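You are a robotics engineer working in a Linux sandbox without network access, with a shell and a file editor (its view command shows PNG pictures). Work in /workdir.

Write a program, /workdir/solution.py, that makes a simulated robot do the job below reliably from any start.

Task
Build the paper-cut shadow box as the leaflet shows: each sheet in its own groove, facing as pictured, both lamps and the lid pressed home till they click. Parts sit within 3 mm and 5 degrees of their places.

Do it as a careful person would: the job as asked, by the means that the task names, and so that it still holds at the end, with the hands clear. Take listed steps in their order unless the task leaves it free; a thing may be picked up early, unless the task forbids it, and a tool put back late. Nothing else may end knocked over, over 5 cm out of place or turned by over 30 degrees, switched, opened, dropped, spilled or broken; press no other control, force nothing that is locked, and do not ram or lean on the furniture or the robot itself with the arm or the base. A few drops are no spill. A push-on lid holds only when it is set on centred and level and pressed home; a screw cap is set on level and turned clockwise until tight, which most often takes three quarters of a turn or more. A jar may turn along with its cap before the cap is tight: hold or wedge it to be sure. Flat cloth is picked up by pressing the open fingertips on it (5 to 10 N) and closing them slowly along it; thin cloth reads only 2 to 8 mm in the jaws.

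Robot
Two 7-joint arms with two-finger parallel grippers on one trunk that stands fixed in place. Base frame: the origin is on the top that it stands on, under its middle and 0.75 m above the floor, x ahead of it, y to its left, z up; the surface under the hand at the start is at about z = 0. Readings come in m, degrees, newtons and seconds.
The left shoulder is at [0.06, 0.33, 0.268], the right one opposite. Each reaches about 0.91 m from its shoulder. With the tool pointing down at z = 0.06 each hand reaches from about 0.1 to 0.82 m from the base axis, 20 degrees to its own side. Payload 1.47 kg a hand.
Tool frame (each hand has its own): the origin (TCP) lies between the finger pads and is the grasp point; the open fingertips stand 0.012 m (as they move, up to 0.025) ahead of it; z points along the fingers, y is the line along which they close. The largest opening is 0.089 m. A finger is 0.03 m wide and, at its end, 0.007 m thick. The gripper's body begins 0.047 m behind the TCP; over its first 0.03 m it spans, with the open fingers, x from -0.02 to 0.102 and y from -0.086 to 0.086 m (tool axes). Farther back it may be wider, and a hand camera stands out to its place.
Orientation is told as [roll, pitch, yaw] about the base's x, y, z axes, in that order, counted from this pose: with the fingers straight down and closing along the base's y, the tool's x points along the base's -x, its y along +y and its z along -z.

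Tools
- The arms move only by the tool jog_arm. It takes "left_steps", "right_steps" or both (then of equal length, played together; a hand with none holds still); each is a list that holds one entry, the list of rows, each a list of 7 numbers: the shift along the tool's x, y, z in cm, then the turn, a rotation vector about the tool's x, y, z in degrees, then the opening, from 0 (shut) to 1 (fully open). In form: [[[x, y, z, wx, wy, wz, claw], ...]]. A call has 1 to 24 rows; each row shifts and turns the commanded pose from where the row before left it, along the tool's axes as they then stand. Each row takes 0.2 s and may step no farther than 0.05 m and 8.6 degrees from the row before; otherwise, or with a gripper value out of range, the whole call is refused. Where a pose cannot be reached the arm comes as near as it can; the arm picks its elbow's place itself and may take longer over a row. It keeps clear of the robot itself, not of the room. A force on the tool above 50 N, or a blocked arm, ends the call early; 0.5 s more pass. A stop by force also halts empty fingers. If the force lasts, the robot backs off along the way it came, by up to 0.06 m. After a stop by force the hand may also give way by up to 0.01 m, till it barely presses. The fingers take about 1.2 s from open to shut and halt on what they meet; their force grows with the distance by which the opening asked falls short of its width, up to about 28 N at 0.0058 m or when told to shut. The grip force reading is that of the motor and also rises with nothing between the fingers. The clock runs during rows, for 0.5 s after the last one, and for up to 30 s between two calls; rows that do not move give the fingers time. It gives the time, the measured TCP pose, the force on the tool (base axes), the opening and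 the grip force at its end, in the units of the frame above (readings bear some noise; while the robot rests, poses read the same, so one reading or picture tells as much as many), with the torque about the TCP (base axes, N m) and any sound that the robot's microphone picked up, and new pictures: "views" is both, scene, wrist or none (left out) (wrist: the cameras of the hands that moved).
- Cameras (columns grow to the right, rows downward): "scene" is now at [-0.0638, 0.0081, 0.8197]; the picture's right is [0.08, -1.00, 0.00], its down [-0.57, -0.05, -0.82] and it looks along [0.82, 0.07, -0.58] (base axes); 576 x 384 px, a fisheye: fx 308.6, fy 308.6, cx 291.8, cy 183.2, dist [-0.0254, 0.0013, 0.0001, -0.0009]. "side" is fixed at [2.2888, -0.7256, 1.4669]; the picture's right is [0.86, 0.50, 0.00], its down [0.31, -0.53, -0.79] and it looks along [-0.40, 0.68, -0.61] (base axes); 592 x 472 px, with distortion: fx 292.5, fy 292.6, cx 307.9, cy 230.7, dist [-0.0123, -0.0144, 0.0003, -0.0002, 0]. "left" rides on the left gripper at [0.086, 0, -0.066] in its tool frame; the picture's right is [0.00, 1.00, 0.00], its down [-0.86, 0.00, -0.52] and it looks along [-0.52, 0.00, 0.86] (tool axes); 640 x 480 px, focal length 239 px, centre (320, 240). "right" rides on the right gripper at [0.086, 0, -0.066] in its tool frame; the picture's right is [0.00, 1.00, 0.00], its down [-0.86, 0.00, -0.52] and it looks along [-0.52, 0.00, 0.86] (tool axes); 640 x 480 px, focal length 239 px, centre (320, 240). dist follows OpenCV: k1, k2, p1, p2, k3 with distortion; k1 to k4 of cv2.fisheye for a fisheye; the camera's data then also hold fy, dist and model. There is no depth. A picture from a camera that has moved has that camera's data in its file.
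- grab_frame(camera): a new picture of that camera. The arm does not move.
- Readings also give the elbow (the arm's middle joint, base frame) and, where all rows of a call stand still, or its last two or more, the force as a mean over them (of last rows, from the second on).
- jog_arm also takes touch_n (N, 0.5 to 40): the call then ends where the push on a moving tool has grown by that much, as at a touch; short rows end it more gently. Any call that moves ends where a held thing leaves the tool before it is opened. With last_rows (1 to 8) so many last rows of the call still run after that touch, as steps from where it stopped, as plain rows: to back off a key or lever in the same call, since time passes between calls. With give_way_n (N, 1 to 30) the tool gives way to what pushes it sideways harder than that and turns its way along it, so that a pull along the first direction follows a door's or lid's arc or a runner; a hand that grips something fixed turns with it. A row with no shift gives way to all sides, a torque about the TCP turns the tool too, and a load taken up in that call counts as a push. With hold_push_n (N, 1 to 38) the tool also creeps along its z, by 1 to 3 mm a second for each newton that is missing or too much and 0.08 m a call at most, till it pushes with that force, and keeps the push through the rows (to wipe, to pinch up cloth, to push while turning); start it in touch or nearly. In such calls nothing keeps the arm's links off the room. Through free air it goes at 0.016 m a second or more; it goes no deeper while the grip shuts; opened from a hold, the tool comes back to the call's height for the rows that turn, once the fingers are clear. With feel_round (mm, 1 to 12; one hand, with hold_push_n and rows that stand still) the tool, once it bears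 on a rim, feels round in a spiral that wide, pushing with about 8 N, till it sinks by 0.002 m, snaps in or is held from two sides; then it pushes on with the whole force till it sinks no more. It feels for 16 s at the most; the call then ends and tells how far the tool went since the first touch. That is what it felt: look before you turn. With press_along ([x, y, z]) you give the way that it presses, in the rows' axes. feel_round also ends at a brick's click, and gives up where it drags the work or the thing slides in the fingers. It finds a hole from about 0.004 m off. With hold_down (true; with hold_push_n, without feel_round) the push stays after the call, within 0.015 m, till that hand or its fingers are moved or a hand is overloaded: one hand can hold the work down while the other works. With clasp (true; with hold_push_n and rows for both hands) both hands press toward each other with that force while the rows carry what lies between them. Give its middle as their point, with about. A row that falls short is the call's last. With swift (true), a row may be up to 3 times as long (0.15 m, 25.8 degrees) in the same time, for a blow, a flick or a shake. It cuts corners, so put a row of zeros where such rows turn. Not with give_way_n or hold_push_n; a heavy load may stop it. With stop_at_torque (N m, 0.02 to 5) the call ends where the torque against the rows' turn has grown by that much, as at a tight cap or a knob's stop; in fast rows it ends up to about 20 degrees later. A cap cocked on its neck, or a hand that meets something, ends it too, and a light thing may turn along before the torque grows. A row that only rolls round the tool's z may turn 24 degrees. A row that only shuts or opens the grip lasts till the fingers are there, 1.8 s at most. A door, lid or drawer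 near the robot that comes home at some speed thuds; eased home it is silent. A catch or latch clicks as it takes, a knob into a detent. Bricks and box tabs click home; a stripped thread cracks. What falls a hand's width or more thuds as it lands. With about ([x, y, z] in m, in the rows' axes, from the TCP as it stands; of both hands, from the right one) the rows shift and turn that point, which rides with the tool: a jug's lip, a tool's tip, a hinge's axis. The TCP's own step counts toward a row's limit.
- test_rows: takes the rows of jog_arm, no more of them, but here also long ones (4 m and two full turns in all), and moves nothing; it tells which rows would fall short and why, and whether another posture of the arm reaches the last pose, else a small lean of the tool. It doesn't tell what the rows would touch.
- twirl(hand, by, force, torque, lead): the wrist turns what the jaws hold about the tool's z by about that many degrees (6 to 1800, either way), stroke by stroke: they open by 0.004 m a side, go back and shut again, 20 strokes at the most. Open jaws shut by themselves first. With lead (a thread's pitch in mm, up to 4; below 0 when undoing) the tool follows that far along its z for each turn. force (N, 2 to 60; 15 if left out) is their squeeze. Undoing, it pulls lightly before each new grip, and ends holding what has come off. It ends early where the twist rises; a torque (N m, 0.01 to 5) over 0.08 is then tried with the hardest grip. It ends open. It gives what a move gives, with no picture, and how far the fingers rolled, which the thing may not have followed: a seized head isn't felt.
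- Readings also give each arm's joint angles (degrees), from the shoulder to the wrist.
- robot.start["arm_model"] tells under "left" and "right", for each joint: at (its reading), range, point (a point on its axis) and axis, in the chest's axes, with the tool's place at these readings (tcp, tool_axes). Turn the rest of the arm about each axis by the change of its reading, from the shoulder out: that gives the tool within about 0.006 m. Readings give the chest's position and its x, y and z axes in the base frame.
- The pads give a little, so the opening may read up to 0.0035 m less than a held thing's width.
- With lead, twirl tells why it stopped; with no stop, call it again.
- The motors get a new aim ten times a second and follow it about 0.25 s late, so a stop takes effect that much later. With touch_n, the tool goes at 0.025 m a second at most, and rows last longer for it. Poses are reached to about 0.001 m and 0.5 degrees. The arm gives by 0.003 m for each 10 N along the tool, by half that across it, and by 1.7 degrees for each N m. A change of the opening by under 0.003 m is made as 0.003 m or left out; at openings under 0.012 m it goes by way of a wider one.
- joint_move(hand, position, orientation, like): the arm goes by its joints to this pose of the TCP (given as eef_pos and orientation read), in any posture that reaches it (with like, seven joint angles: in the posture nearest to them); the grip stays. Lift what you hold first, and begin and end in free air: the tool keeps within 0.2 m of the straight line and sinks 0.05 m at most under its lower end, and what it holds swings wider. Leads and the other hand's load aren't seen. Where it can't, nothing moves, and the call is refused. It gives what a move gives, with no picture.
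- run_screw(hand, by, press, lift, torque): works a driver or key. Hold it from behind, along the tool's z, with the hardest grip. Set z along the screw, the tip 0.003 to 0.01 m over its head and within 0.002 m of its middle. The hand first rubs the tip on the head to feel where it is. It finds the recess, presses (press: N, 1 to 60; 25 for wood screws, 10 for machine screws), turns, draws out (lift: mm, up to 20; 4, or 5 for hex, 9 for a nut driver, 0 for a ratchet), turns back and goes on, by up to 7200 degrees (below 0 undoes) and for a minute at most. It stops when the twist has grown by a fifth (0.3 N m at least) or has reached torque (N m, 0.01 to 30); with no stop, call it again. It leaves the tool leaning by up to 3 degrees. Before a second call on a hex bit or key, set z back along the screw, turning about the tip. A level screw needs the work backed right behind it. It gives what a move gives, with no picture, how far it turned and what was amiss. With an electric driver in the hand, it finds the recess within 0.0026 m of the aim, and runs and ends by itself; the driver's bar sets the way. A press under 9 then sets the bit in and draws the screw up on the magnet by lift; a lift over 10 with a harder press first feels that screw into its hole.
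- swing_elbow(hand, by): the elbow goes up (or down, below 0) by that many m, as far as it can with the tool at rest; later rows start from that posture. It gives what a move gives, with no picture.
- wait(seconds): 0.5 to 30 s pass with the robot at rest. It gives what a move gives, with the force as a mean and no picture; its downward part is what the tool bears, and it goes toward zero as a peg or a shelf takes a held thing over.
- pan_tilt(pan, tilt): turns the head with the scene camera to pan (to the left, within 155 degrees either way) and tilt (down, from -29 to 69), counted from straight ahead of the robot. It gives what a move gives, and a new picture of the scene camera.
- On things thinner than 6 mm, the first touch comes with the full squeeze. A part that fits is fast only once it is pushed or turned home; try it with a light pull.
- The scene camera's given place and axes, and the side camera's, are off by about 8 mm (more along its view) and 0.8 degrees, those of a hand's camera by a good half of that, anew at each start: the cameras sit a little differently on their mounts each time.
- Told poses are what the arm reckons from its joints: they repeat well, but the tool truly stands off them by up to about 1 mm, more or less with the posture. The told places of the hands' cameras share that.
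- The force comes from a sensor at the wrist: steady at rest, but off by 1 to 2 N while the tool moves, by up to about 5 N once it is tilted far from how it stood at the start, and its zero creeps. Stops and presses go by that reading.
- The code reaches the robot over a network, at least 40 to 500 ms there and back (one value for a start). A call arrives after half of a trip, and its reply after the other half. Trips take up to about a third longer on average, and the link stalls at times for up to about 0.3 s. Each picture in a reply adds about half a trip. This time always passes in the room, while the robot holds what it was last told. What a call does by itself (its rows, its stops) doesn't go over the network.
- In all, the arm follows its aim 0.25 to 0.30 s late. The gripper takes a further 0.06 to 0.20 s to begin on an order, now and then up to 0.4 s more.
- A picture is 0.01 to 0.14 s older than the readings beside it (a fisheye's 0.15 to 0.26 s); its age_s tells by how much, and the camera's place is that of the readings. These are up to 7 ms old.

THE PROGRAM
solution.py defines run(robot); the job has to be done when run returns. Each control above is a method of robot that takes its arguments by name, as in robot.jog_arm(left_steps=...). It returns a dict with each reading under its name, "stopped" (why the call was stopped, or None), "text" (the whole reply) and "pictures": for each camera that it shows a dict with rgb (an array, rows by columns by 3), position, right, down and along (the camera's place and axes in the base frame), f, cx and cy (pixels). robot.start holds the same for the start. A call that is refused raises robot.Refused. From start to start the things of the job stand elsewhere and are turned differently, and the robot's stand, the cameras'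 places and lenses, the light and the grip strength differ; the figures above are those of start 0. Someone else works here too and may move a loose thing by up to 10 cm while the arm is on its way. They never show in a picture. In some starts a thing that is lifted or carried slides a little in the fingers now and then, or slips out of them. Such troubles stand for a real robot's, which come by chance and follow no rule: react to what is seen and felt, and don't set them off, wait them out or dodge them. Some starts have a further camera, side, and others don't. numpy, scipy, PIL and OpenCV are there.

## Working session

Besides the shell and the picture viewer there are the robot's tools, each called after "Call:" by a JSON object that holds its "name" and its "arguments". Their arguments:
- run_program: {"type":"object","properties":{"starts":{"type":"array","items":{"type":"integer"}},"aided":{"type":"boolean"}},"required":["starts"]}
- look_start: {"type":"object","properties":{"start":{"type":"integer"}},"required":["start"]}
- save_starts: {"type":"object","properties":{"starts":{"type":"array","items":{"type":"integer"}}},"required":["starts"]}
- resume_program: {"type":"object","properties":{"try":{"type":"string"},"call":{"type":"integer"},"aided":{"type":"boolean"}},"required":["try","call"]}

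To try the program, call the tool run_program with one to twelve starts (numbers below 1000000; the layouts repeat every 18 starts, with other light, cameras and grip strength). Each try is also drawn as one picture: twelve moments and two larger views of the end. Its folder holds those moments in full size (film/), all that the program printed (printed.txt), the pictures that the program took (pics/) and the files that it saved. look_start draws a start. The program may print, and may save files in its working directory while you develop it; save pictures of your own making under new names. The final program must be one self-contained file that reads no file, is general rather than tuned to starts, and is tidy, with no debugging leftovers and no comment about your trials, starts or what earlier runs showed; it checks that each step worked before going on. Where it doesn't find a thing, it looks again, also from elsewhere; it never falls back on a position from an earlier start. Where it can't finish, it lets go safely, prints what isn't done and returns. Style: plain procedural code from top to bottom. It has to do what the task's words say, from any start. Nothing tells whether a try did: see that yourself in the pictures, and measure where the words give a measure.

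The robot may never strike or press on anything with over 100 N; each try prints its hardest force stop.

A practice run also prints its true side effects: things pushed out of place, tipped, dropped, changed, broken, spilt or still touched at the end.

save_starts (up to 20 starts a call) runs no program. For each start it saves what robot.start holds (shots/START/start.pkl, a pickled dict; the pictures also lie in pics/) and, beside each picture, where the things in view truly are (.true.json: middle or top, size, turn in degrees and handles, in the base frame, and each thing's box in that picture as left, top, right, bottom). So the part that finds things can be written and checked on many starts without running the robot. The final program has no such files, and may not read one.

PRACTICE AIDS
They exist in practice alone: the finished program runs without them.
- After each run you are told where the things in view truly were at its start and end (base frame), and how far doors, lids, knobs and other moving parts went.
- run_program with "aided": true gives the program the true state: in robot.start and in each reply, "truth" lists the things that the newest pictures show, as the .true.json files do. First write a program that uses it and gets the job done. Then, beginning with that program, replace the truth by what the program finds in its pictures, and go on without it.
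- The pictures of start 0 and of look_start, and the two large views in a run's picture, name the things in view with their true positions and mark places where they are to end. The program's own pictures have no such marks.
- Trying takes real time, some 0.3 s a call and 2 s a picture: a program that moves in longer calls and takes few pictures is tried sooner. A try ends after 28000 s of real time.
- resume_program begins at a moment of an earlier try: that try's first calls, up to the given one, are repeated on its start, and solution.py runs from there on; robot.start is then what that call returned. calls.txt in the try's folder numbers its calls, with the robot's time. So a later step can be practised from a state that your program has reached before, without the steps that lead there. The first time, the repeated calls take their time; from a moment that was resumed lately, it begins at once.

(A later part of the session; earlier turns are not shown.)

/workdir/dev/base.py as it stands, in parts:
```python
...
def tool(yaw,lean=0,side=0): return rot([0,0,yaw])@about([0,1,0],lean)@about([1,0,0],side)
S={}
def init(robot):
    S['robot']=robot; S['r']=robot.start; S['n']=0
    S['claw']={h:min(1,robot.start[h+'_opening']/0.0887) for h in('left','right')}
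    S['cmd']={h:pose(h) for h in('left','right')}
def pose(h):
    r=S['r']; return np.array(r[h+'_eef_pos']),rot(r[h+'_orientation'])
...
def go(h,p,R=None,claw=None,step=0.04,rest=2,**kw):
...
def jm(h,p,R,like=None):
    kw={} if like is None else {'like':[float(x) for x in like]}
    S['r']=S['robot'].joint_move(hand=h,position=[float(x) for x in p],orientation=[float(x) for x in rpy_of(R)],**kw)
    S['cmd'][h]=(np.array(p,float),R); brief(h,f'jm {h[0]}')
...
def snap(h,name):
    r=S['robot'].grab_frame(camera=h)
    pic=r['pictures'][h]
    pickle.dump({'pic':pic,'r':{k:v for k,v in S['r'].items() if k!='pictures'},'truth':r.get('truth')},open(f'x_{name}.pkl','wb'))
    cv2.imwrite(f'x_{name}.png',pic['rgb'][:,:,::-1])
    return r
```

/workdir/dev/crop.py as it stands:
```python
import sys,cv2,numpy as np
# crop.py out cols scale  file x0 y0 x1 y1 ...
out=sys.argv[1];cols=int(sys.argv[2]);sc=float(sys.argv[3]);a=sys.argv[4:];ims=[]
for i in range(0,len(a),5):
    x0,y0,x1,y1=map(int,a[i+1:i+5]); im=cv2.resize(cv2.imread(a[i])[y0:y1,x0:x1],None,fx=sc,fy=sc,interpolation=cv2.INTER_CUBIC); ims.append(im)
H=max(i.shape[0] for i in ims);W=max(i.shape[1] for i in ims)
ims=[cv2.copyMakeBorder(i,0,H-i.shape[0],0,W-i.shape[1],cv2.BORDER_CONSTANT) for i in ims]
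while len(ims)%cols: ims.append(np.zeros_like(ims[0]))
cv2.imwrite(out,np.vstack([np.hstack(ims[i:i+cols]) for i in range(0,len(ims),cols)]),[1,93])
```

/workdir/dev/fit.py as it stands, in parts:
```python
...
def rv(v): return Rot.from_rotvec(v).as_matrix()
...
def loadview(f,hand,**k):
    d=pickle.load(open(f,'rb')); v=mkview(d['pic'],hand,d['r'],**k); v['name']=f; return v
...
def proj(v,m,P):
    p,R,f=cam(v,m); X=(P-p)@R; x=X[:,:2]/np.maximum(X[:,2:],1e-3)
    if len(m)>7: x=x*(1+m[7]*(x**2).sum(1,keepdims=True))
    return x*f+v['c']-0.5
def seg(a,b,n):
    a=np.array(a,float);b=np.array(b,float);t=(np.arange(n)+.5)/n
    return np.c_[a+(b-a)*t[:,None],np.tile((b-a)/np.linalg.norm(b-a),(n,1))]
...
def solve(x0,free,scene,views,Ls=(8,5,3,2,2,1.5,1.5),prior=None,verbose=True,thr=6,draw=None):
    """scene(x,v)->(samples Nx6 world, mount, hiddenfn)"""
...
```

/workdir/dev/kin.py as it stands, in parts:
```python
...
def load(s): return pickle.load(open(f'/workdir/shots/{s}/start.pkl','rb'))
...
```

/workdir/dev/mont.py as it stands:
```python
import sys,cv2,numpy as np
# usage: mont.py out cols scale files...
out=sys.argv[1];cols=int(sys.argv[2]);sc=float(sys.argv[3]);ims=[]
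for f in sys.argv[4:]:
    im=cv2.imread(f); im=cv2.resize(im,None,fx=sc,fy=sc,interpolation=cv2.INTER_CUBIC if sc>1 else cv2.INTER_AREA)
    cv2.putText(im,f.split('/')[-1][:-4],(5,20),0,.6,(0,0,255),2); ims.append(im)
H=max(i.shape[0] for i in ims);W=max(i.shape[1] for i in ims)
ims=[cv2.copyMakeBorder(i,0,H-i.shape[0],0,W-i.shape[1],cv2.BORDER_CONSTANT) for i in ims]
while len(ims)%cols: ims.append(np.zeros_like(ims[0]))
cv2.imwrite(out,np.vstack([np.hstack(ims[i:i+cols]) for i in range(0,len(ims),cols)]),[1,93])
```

View /workdir/view/a.png

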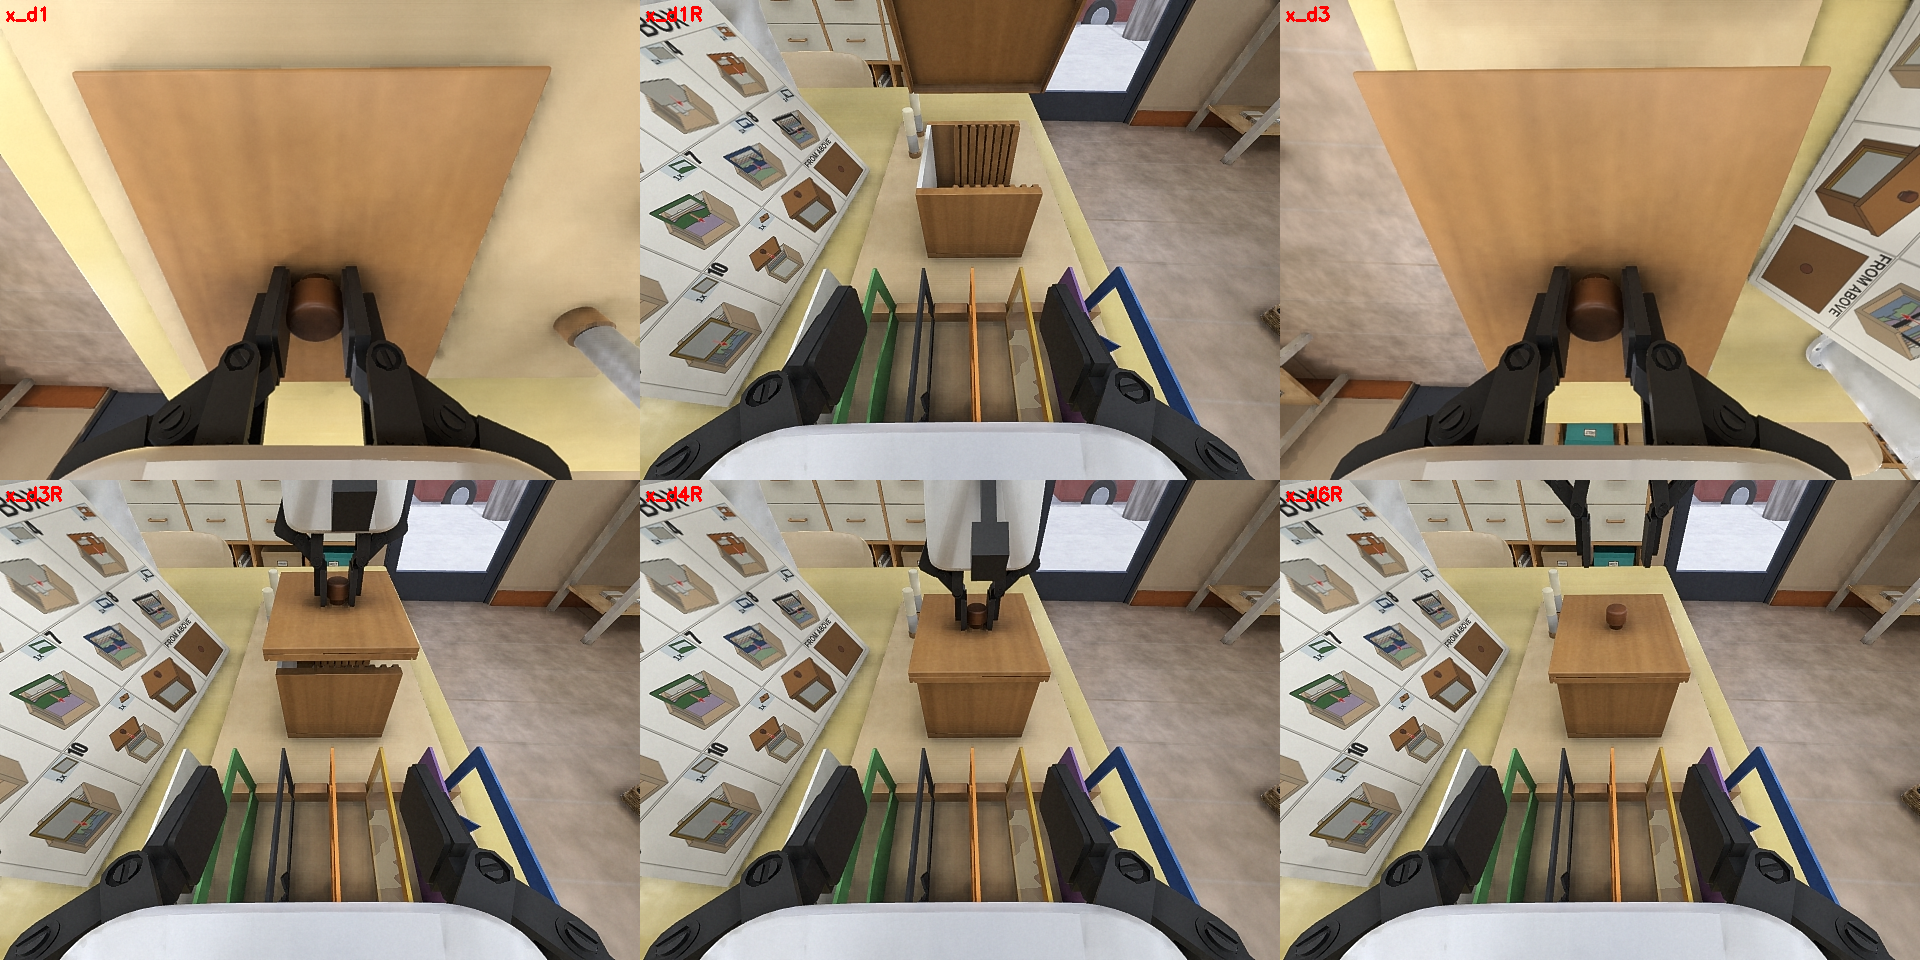

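View /workdir/view/b.png

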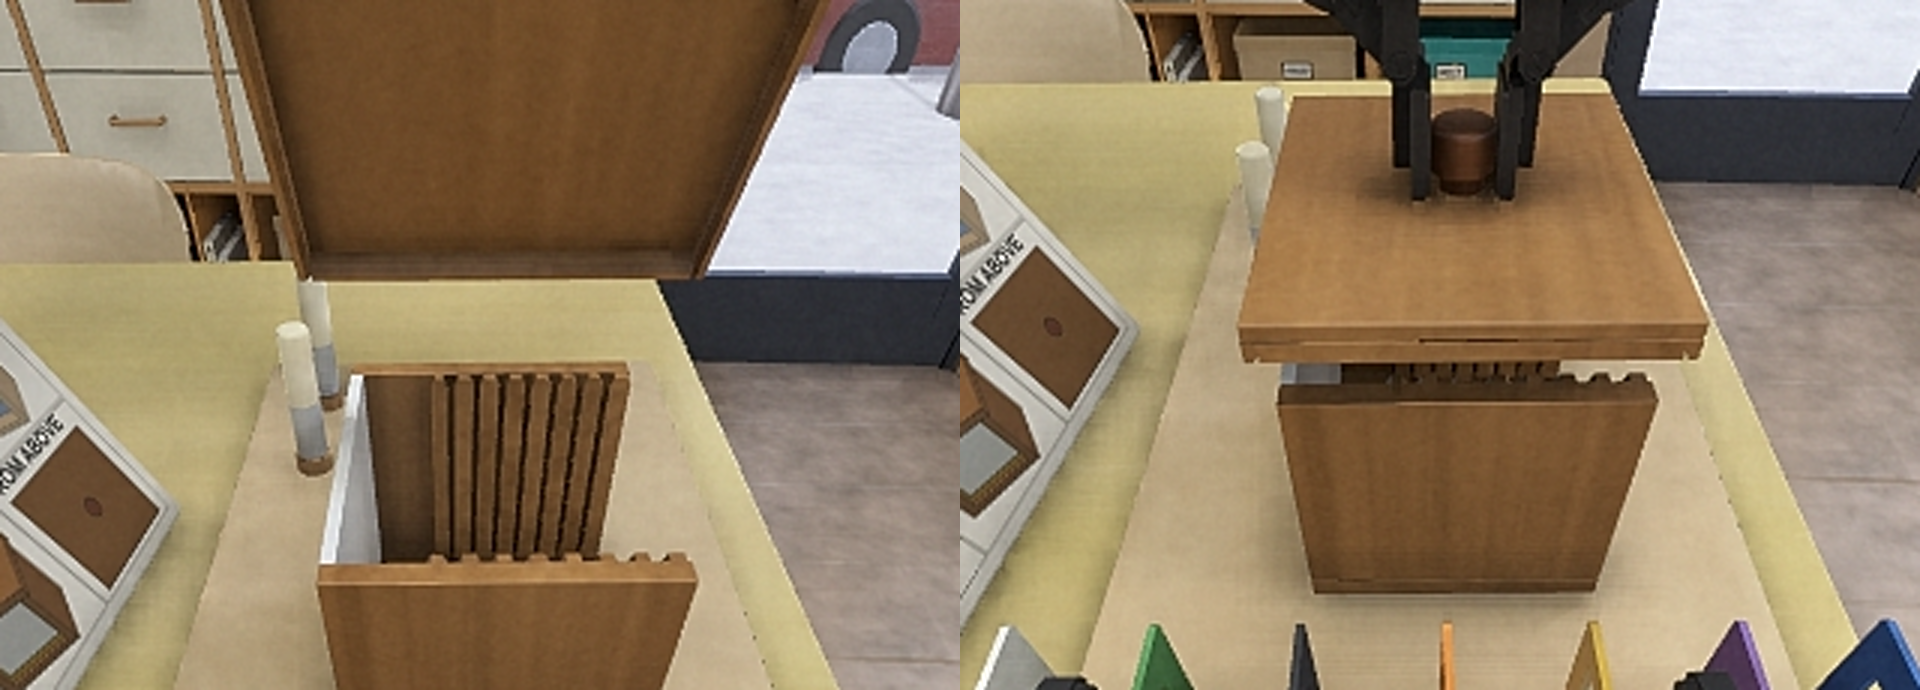

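```bash
cd /workdir && python - <<'EOF'
import json
for s in range(18):
    for c in ['scene','left','right','side']:
        try: T=json.load(open(f'shots/{s}/pics/000_{c}.true.json'))['things']
        except: continue
        t=[t for t in T if 'lid' in t['name']]
        if t: print(s,t[0]['centre'],t[0]['yaw'],t[0]['tilt'],end=' | '); break
EOF
cat > dev/t7.py <<'EOF'
def run(robot):
    global brief
    init(robot); brief=lambda *a:None
    a=np.radians(3.3); n=np.array([np.cos(a),np.sin(a),0]);w=np.array([-n[1],n[0],0]);z=np.array([0,0,1.])
    R=tool(-86.7,25); h='right'
    go('left',[0.4,0.33,0.38])
    def e():
        p,Rm=pose(h); pc,Rc=S['cmd'][h]; d=(p-pc)*1000; r=Rot.from_matrix(Rm@Rc.T).as_rotvec(degrees=True)
        return f"({d[0]:.1f} {d[1]:.1f} {d[2]:.1f}|{r[0]:.1f} {r[1]:.1f} {r[2]:.1f})"
    go('right',[0.45,-0.30,0.33],tool(-40),rest=0,claw=0); go('right',[0.45,-0.25,0.3],R,rest=0)
    for P in (np.array([0.51,0.04,0.31]),np.array([0.69,-0.05,0.31])):
        jm(h,P+0.02*z,R); print('jm',e(),np.round(S['r'][h+'_joint angles']))
        go(h,P); print('down',e(),end=' ')
        for i in range(6): P=P-0.02*z; go(h,P,step=0.005); print(e(),end=' ')
        print(np.round(S['r'][h+'_joint angles']))
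        P=P+0.12*z; go(h,P); print('up',e()); 
        for rest in(0,0,4): go(h,P,rest=rest); print('rest',e(),end=' ')
        print()
        for d in(0.3,0.3,0.3,0.3,-0.3,-0.3,-0.3,-0.3,1,-1,2,-2): P=P+d*w/1000; go(h,P,rest=0); print(d,e(),end=' ')
        print()
        for i in range(3): P=P-0.04*z; go(h,P,step=0.005,touch_n=4,rest=0); print('touch',e(),end=' ')
        print()
EOF
cat dev/base.py dev/t7.py > solution.py
```

```text
0 [0.614, 0.305, 0.031] 162.0 0 | 1 [0.555, 0.278, 0.031] -90.0 0 | 2 [0.686, 0.222, 0.031] 100.0 0 | 3 [0.596, 0.288, 0.031] 93.0 0 | 4 [0.596, 0.288, 0.031] 93.0 0 | 5 [0.706, 0.155, 0.031] 163.0 0 | 6 [0.691, 0.292, 0.03] 88.0 5 | 7 [0.623, 0.168, 0.031] -6.0 0 | 8 [0.626, 0.226, 0.031] 11.0 0 | 9 [0.546, 0.288, 0.031] 93.0 0 | 10 [0.614, 0.257, 0.031] 20.0 0 | 11 [0.648, 0.222, 0.031] -76.0 0 | 12 [0.572, 0.303, 0.031] -37.0 0 | 13 [0.703, 0.333, 0.03] -78.0 5 | 14 [0.579, 0.191, 0.031] -47.0 0 | 15 [0.513, 0.254, 0.031] 103.0 0 | 16 [0.663, 0.234, 0.031] -132.0 0 | 17 [0.687, 0.238, 0.031] 127.0 0 | 
```

Call:
{"name": "run_program", "arguments": {"starts": [27]}}

```text
start 27: the program ran to its end; ended at 83 s after 57 calls; force stops 0; side effects: none; picture: runs/011_start27/film.png
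truly, at the start (base frame, m): grooved frame middle [0.51, 0.051, 0.074], turned 93.0 degrees; gold-edged pane middle [0.559, -0.187, 0.067], turned 93.0 degrees; black fir cutout middle [0.469, -0.192, 0.067], turned 93.0 degrees; blue boat cutout middle [0.649, -0.182, 0.067], turned 93.0 degrees; green hill cutout middle [0.424, -0.195, 0.067], turned 93.0 degrees; purple mountain cutout middle [0.604, -0.184, 0.067], turned 93.0 degrees; orange sunset cutout middle [0.514, -0.19, 0.067], turned 93.0 degrees; white diffuser middle [0.379, -0.197, 0.067], turned 93.0 degrees; battery lamp middle [0.379, 0.233, 0.061], turned 93.0 degrees; battery lamp middle [0.374, 0.323, 0.061], turned 93.0 degrees; oak lid middle [0.546, 0.288, 0.031], turned 93.0 degrees; leaflet middle [0.178, -0.014, 0.133], turned 86.0 degrees; shadow box board middle [0.5, 0.05, 0.021], turned 93.0 degrees
truly, at the end (base frame, m): grooved frame middle [0.51, 0.051, 0.074], turned 93.0 degrees; gold-edged pane middle [0.559, -0.187, 0.067], turned 93.0 degrees; black fir cutout middle [0.469, -0.192, 0.067], turned 93.0 degrees; blue boat cutout middle [0.649, -0.182, 0.067], turned 93.0 degrees; green hill cutout middle [0.424, -0.195, 0.067], turned 93.0 degrees; purple mountain cutout middle [0.604, -0.184, 0.067], turned 93.0 degrees; orange sunset cutout middle [0.514, -0.19, 0.067], turned 93.0 degrees; white diffuser middle [0.379, -0.197, 0.067], turned 93.0 degrees; battery lamp middle [0.379, 0.233, 0.061], turned 93.0 degrees; battery lamp middle [0.374, 0.323, 0.061], turned 93.0 degrees; oak lid middle [0.546, 0.288, 0.031], turned 93.0 degrees; shadow box board middle [0.5, 0.05, 0.021], turned 93.0 degrees
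jm (0.2 0.9 -0.1|-0.4 -0.1 0.1) [ 33.  10.  -2.  93.  24.  66. -69.]
down (-0.8 0.1 0.1|0.0 -0.1 0.1) (0.1 -0.1 -0.5|0.0 0.0 0.1) (0.3 0.0 0.4|0.0 -0.1 0.1) (-0.3 -0.4 -0.1|0.0 0.0 0.1) (0.1 0.0 1.0|0.0 0.0 0.1) (-0.1 -0.4 0.2|0.0 0.0 0.1) (-0.2 -0.2 0.5|0.0 0.0 0.1) [ 32.  16.   1. 109.  30.  47. -79.]
up (-0.1 -0.3 1.0|0.0 -0.1 0.1)
rest (-0.2 -0.3 0.5|0.0 0.0 0.1) rest (-0.1 -0.3 0.6|0.0 -0.1 0.1) rest (-0.2 -0.3 0.5|0.0 -0.1 0.1) 
0.3 (-0.2 -0.6 0.5|0.0 -0.1 0.1) 0.3 (-0.1 -0.9 0.6|0.0 -0.1 0.1) 0.3 (-0.1 0.0 0.7|0.0 -0.1 0.1) 0.3 (-0.1 -0.4 0.7|0.0 -0.1 0.1) -0.3 (-0.1 -0.1 0.7|0.0 -0.1 0.1) -0.3 (-0.2 0.2 0.7|0.0 -0.1 0.1) -0.3 (0.1 -0.8 0.9|0.0 0.0 0.1) -0.3 (0.1 -0.4 0.9|0.0 -0.1 0.1) 1 (-0.2 -0.3 0.6|0.0 0.0 0.1) -1 (0.0 -0.5 0.8|0.0 0.0 0.1) 2 (-0.2 -0.1 0.5|0.0 0.0 0.1) -2 (0.0 -0.4 0.6|0.0 -0.1 0.1) 
touch (0.2 -0.4 1.4|0.0 -0.1 0.1) touch (0.0 -0.1 0.8|0.0 0.0 0.1) touch (-0.1 -0.9 1.3|0.0 0.0 -0.0) 
jm (0.3 -1.2 0.8|0.0 -0.2 0.1) [ 10.  50.  16.  32.  12.  91. -72.]
down (0.3 0.2 0.1|-0.1 -0.1 0.3) (-0.1 -0.6 0.3|-0.1 -0.1 0.3) (-0.2 0.0 0.6|-0.1 -0.1 0.3) (-0.3 -0.4 0.5|-0.1 -0.1 0.3) (-0.2 -0.2 0.7|-0.1 -0.1 0.3) (0.1 -0.4 0.4|-0.1 -0.1 0.3) (0.3 -0.5 0.6|-0.1 -0.1 0.3) [  6.  43.  16.  67.  14.  65. -81.]
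up (-0.5 -0.6 1.0|0.0 0.0 0.1)
rest (-0.5 -0.5 0.6|0.0 0.0 0.1) rest (-0.5 -0.5 0.6|0.0 0.0 0.1) rest (-0.5 -0.5 0.6|0.0 0.0 0.1) 
0.3 (-0.5 -0.8 0.6|0.0 0.0 0.1) 0.3 (0.1 -0.2 0.6|0.0 0.0 0.1) 0.3 (0.1 0.2 1.4|0.0 0.0 0.1) 0.3 (0.2 -0.2 1.4|0.0 0.0 0.1) -0.3 (0.2 0.1 1.4|0.0 0.0 0.1) -0.3 (0.2 -0.9 1.2|0.0 0.0 0.1) -0.3 (0.1 -0.4 1.2|0.0 0.0 0.1) -0.3 (0.1 -0.2 1.2|0.0 0.0 0.1) 1 (-0.1 0.2 1.2|0.0 0.0 0.1) -1 (0.3 -0.1 1.0|0.0 0.0 0.1) 2 (-0.1 -0.3 1.1|0.0 0.0 0.1) -2 (0.1 -0.3 0.6|0.0 0.0 0.1) 
touch (-0.2 -0.1 1.0|0.0 0.0 0.1) touch (-0.3 -0.3 1.2|0.0 0.0 0.1) touch (-0.4 -0.7 1.1|0.0 0.0 0.1)
```

```bash
cd /workdir && cat > dev/m_face.py <<'EOF'
import sys; sys.path.insert(0,'dev')
from fit import *
ims=[]
for k in range(6):
    v=loadview(f'runs/009_start27/x_s{k}dL.pkl','left')
    def scene(x,v):
        R=rv([0,0,np.radians(3.3)])@rv([x['a'],x['b'],x['c']]); o=np.array([x['x'],x['y'],x['z']])
        C=[(-.072,-.055),(.072,-.055),(.072,.055),(-.072,.055)]
        E=np.vstack([seg([0,*C[i]],[0,*C[i-1]],30) for i in range(4)])
        return np.c_[E[:,:3]@R.T+o,E[:,3:]@R.T],np.zeros(7),lambda p:np.zeros(len(E),bool)
    x=dict(x=.490+.013*k,y=.051,z=.199,a=0,b=0,c=0)
    v['mask']=np.zeros((480,640),bool)
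    x=solve(x,list(x),scene,[v],Ls=(12,10,8,5,3,2,2))
    R=rv([0,0,np.radians(3.3)])@rv([x['a'],x['b'],x['c']]); o=np.array([x['x'],x['y'],x['z']])
    W,Z=np.meshgrid(np.arange(-80,80,.25)+.125,np.arange(60,-60,-.25)-.125)
    uv=proj(v,np.zeros(7),np.c_[0*W.ravel(),W.ravel(),Z.ravel()]/1000@R.T+o).reshape(*W.shape,2).astype('f4')
    im=cv2.remap(v['rgb'],uv[...,0],uv[...,1],cv2.INTER_CUBIC)[:,:,::-1].copy()
    cv2.imwrite(f'view/face{k}.png',im)
    for w in range(-70,71,10): cv2.line(im,(320+4*w,0),(320+4*w,12),(0,0,255)); cv2.putText(im,str(w),(308+4*w,24),0,.35,(0,0,255))
    for z in range(-50,51,10): cv2.line(im,(0,240-4*z),(10,240-4*z),(0,0,255)); cv2.putText(im,str(z+55),(10,244-4*z),0,.35,(0,0,255))
    for w in range(-70,71,10):
        for z in range(-50,51,10): cv2.circle(im,(320+4*w,240-4*z),1,(0,255,255),-1)
    ims.append(im)
cv2.imwrite('view/a.png',np.vstack([np.hstack(ims[:3]),np.hstack(ims[3:])]))
EOF
python dev/m_face.py; python dev/mont.py view/b.png 2 1.5 runs/002_start4/x_leaf{1,2}.png
```

```text
n 113 mad 0.13724493667694967 in 0.9646017699115044
x=486.23(0.16)  y=48.18(0.10)  z=198.19(0.10)  a=-7.83(1.62)  b=20.66(2.20)  c=9.02(3.67)
n 115 mad 0.08257121472390419 in 0.9826086956521739
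x=499.74(0.16)  y=47.79(0.10)  z=197.07(0.10)  a=-6.22(1.50)  b=6.60(2.28)  c=10.86(3.63)
n 115 mad 0.09868655686179537 in 0.9304347826086956
x=513.07(0.19)  y=49.13(0.11)  z=197.04(0.12)  a=-5.51(1.62)  b=1.88(2.64)  c=9.33(4.06)
n 115 mad 0.12912677233770767 in 0.8869565217391304
x=525.33(0.20)  y=50.09(0.11)  z=198.61(0.13)  a=-5.91(1.73)  b=17.83(3.07)  c=6.44(4.31)
n 115 mad 0.15931436900566706 in 0.8347826086956521
x=538.93(0.22)  y=50.32(0.11)  z=197.38(0.15)  a=-6.58(1.82)  b=21.46(3.47)  c=5.24(4.66)
n 114 mad 0.13167176181470233 in 0.8245614035087719
x=552.31(0.24)  y=52.52(0.11)  z=197.66(0.15)  a=-4.78(1.90)  b=23.41(3.75)  c=4.53(4.93)
```

View /workdir/view/a.png

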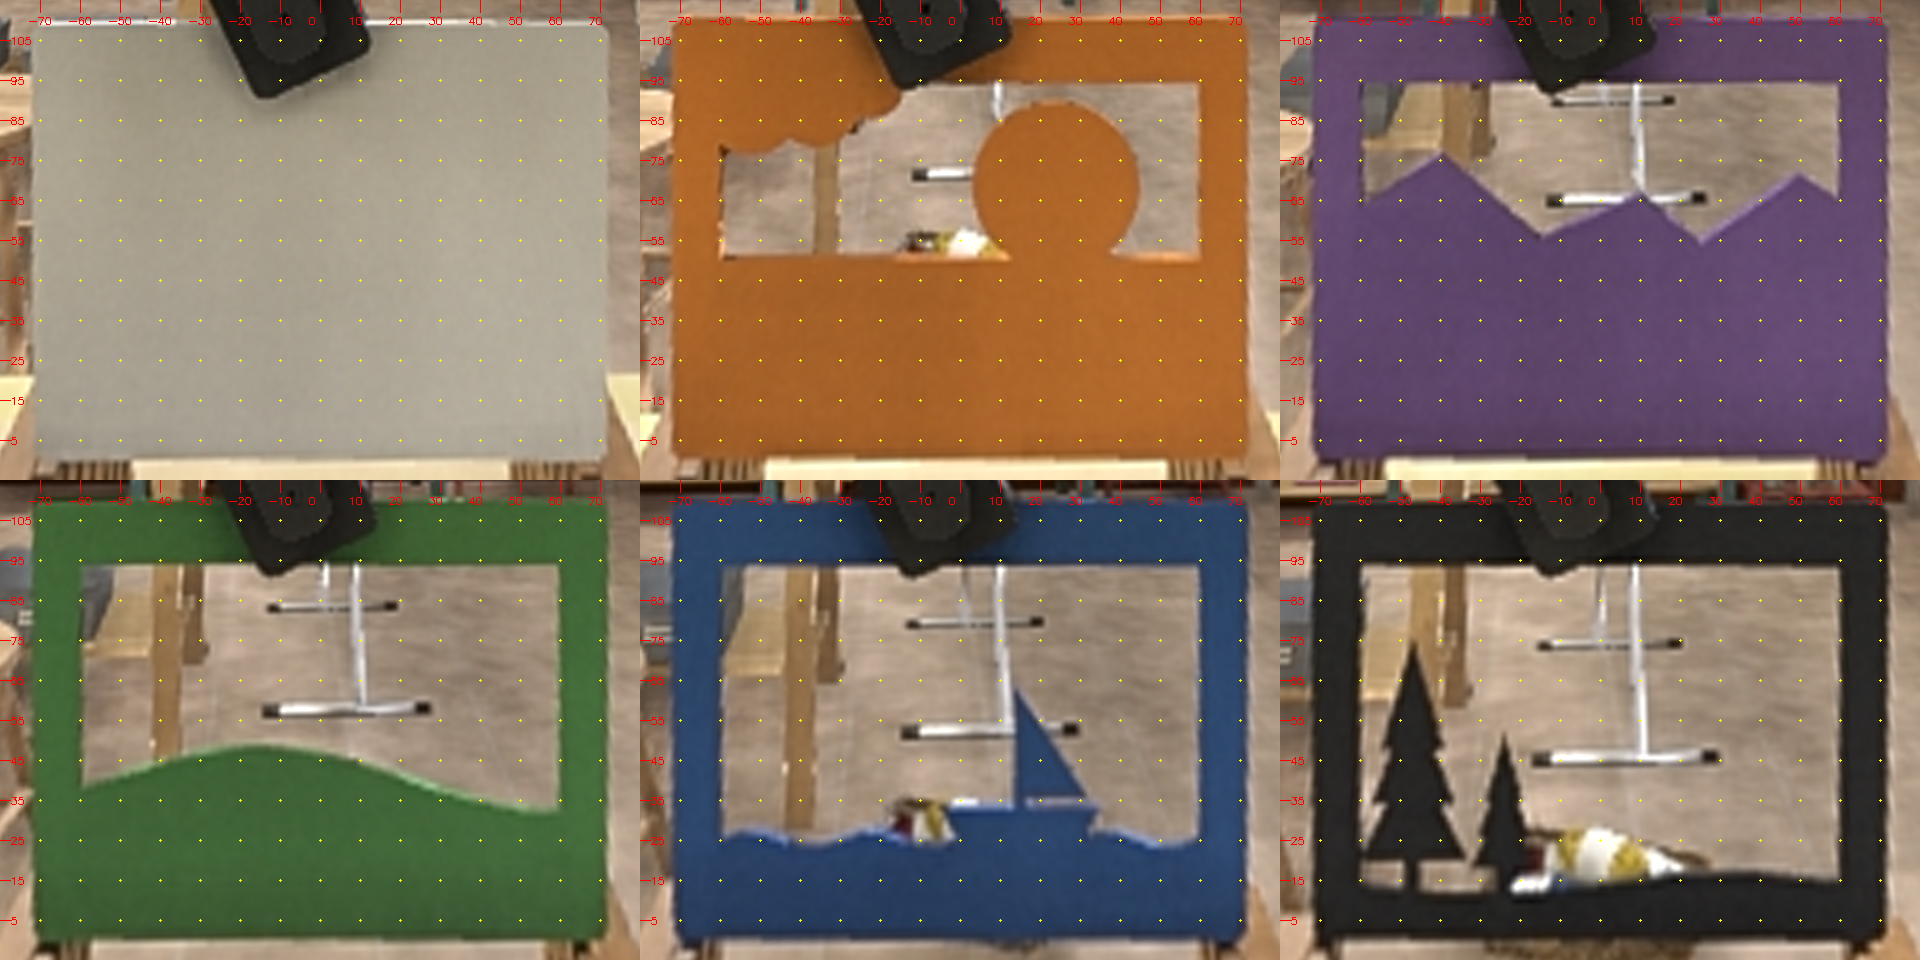

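View /workdir/view/b.png

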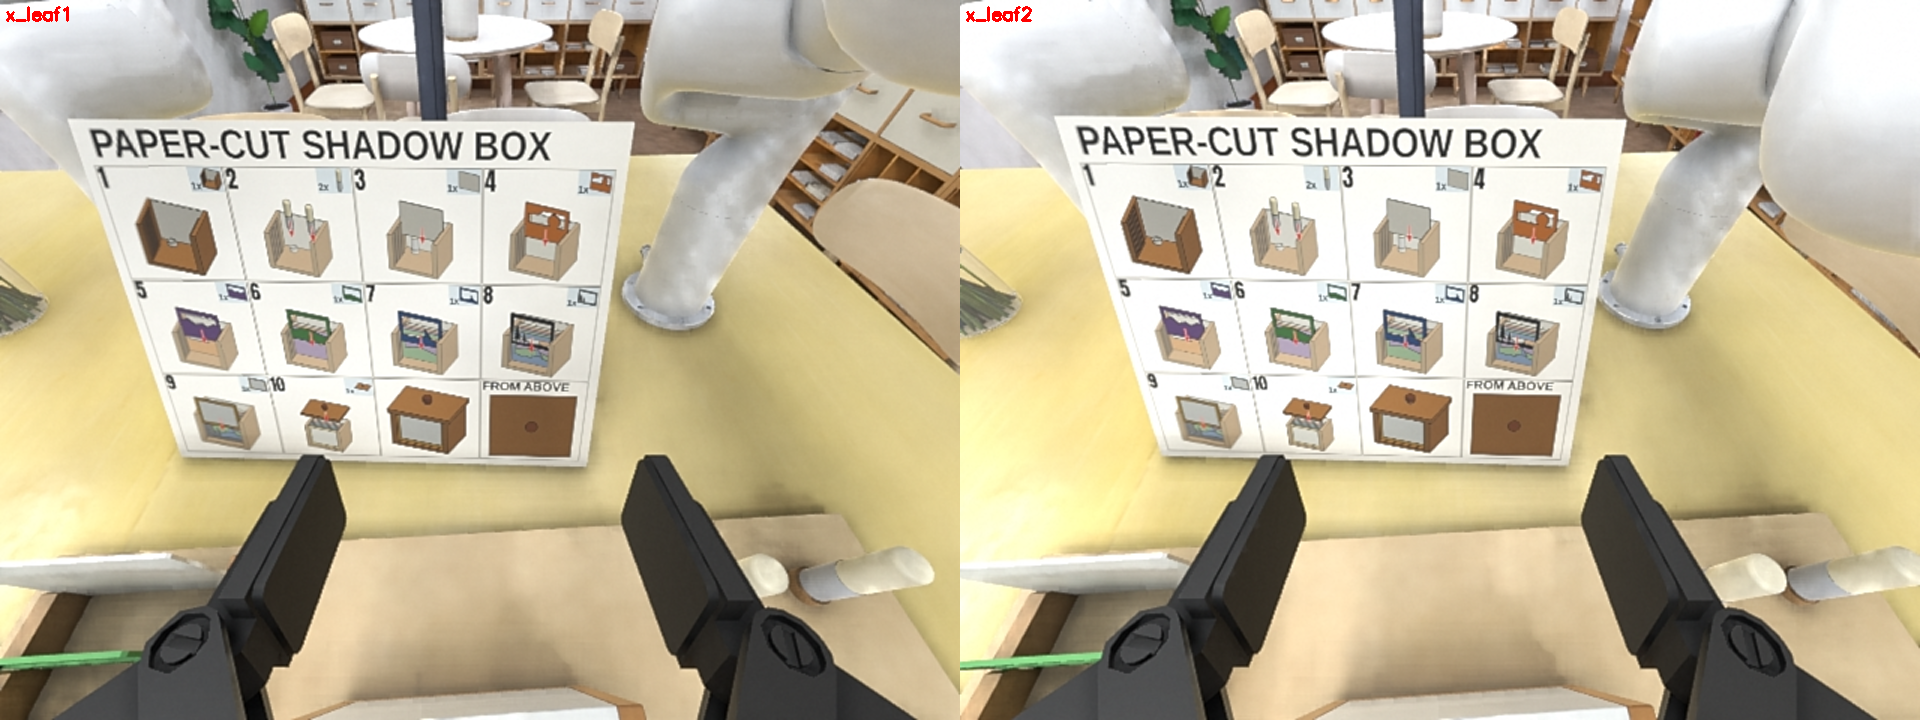

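```bash
cd /workdir && cat > dev/t8.py <<'EOF'
def run(robot):
    init(robot)
    go('right',[0.45,-0.33,0.35])
    R=tool(-4,35)
    go('left',[0.45,0.1,0.36],tool(-4,0)); go('left',[0.42,0.0,0.36],tool(-4,50))
    R=tool(-4,75)
    for k,c in enumerate([(0.315,-0.16,0.20),(0.32,-0.07,0.20),(0.325,0.03,0.20),(0.33,0.13,0.20),(0.31,0.13,0.26)]):
        go('left',np.array(c)+[0.04,0,0.06]-R@np.array([0.086,0,-0.0664]),R); snap('left',f'f{k}')
EOF
python - <<'EOF'
import sys; sys.path.insert(0,'dev')
from base import *
for l in (35,50,75): print(tool(-4,l)[:,2],tool(-4,l)@np.array([0.086,0,-0.0664]))
EOF
python dev/crop.py view/a.png 3 4 runs/007_start9/x_s0c.png 0 0 160 160 runs/007_start9/x_s0a.png 0 110 160 270 runs/005_start9/x_l1eR.png 30 60 190 220 runs/007_start9/x_s0d.png 0 320 160 480 runs/003_start9/x_R00.png 10 40 170 200 runs/007_start9/x_s0c.png 0 120 160 280
```

```text
[-0.5722  0.04   -0.8192] [-0.0323  0.0023  0.1037]
[-0.7642  0.0534 -0.6428] [-0.0044  0.0003  0.1086]
[-0.9636  0.0674 -0.2588] [ 0.0418 -0.0029  0.1003]
```

View /workdir/view/a.png

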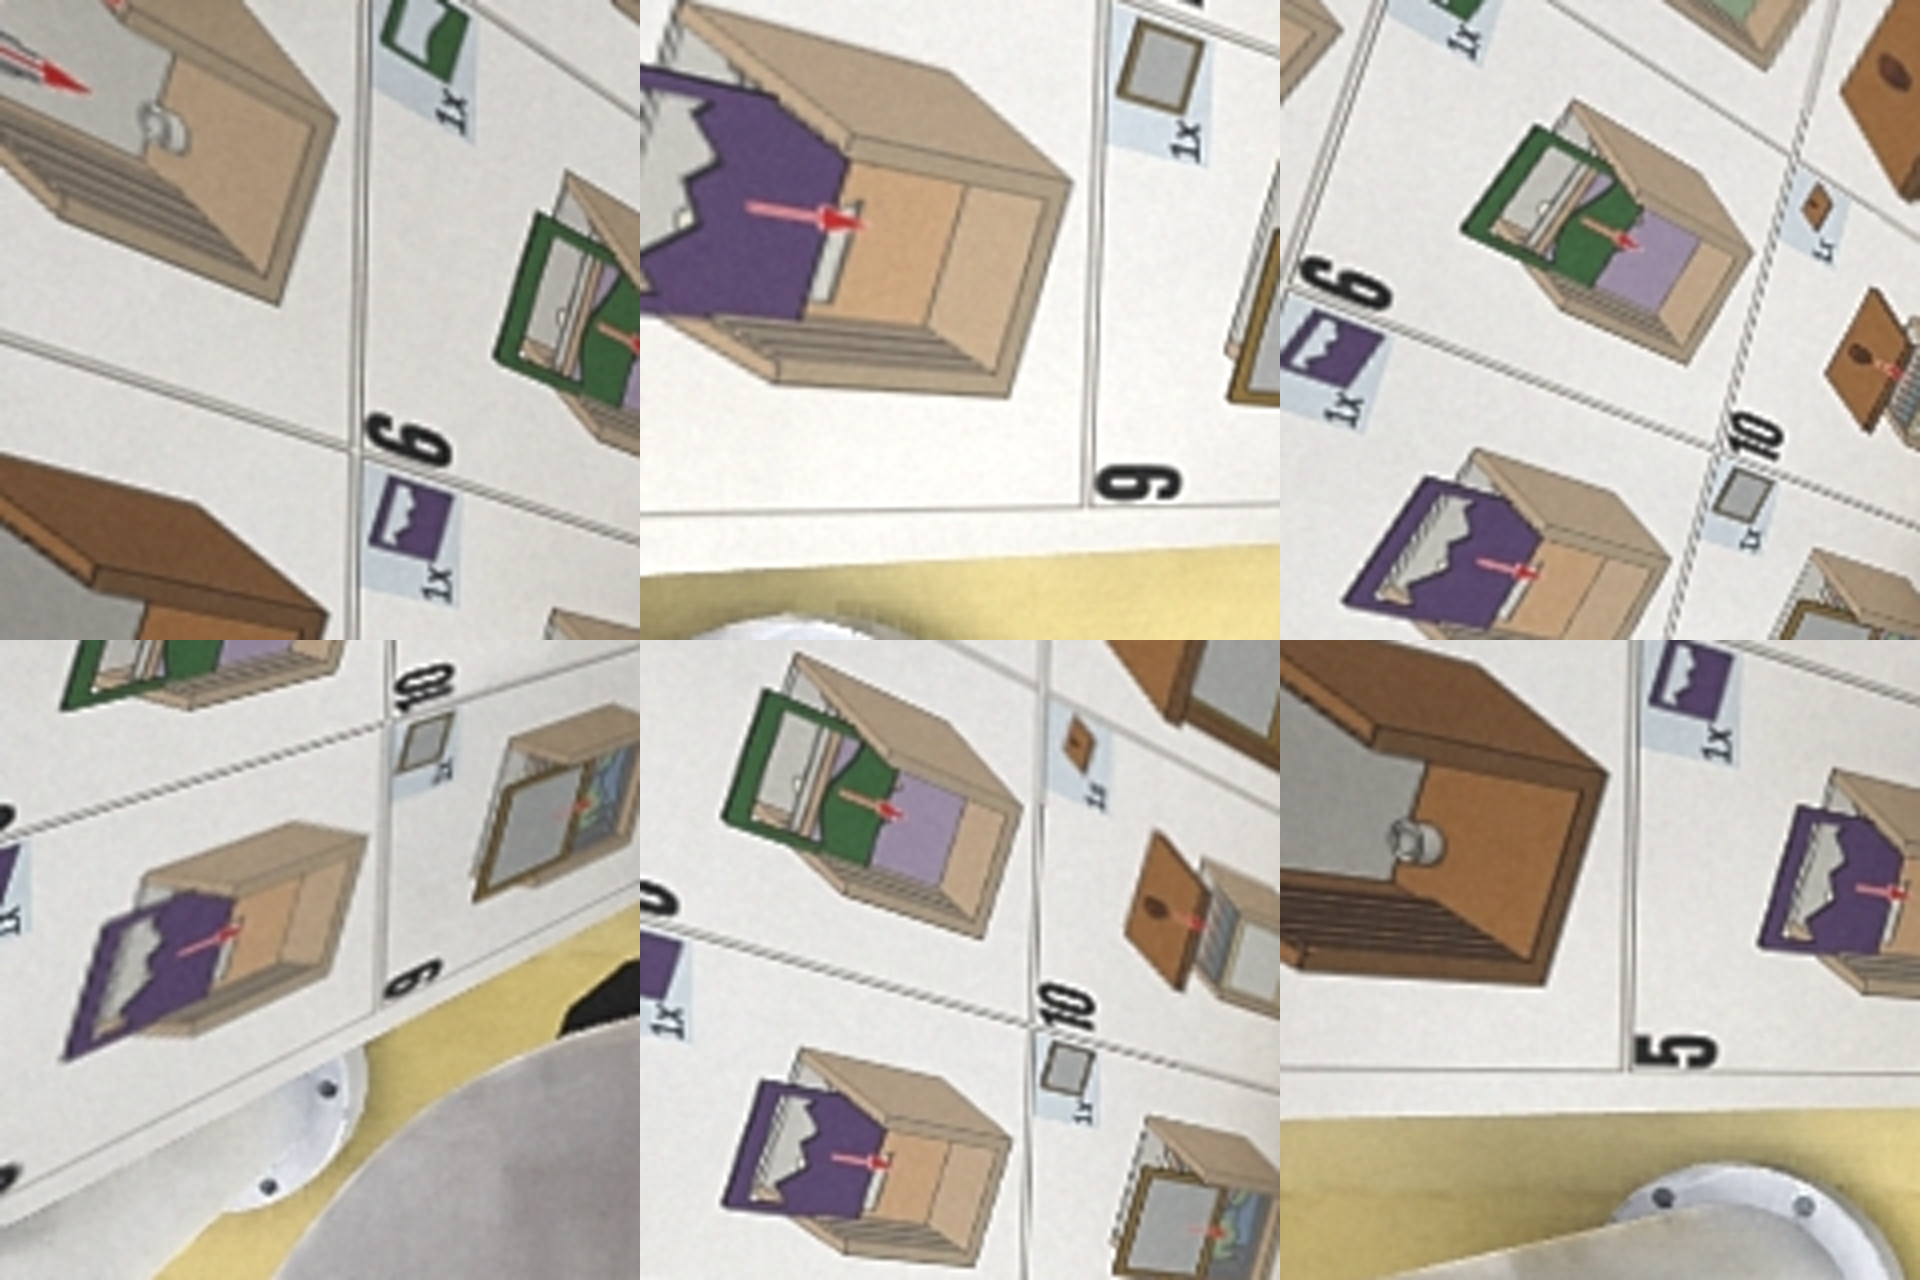

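```bash
cd /workdir && python - <<'EOF'
import cv2,numpy as np
o=[]
for f,x0,y0 in [('runs/005_start9/x_l1eR.png',38,160),('runs/003_start9/x_R00.png',20,130),('runs/003_start9/x_R00.png',20,42)]:
    im=cv2.imread(f)[y0:y0+70,x0:x0+90]
    o.append(cv2.resize(cv2.rotate(im,cv2.ROTATE_90_CLOCKWISE),None,fx=9,fy=9,interpolation=cv2.INTER_LANCZOS4))
cv2.imwrite('view/a.png',np.hstack(o))
EOF
```

```text
(no output)
```

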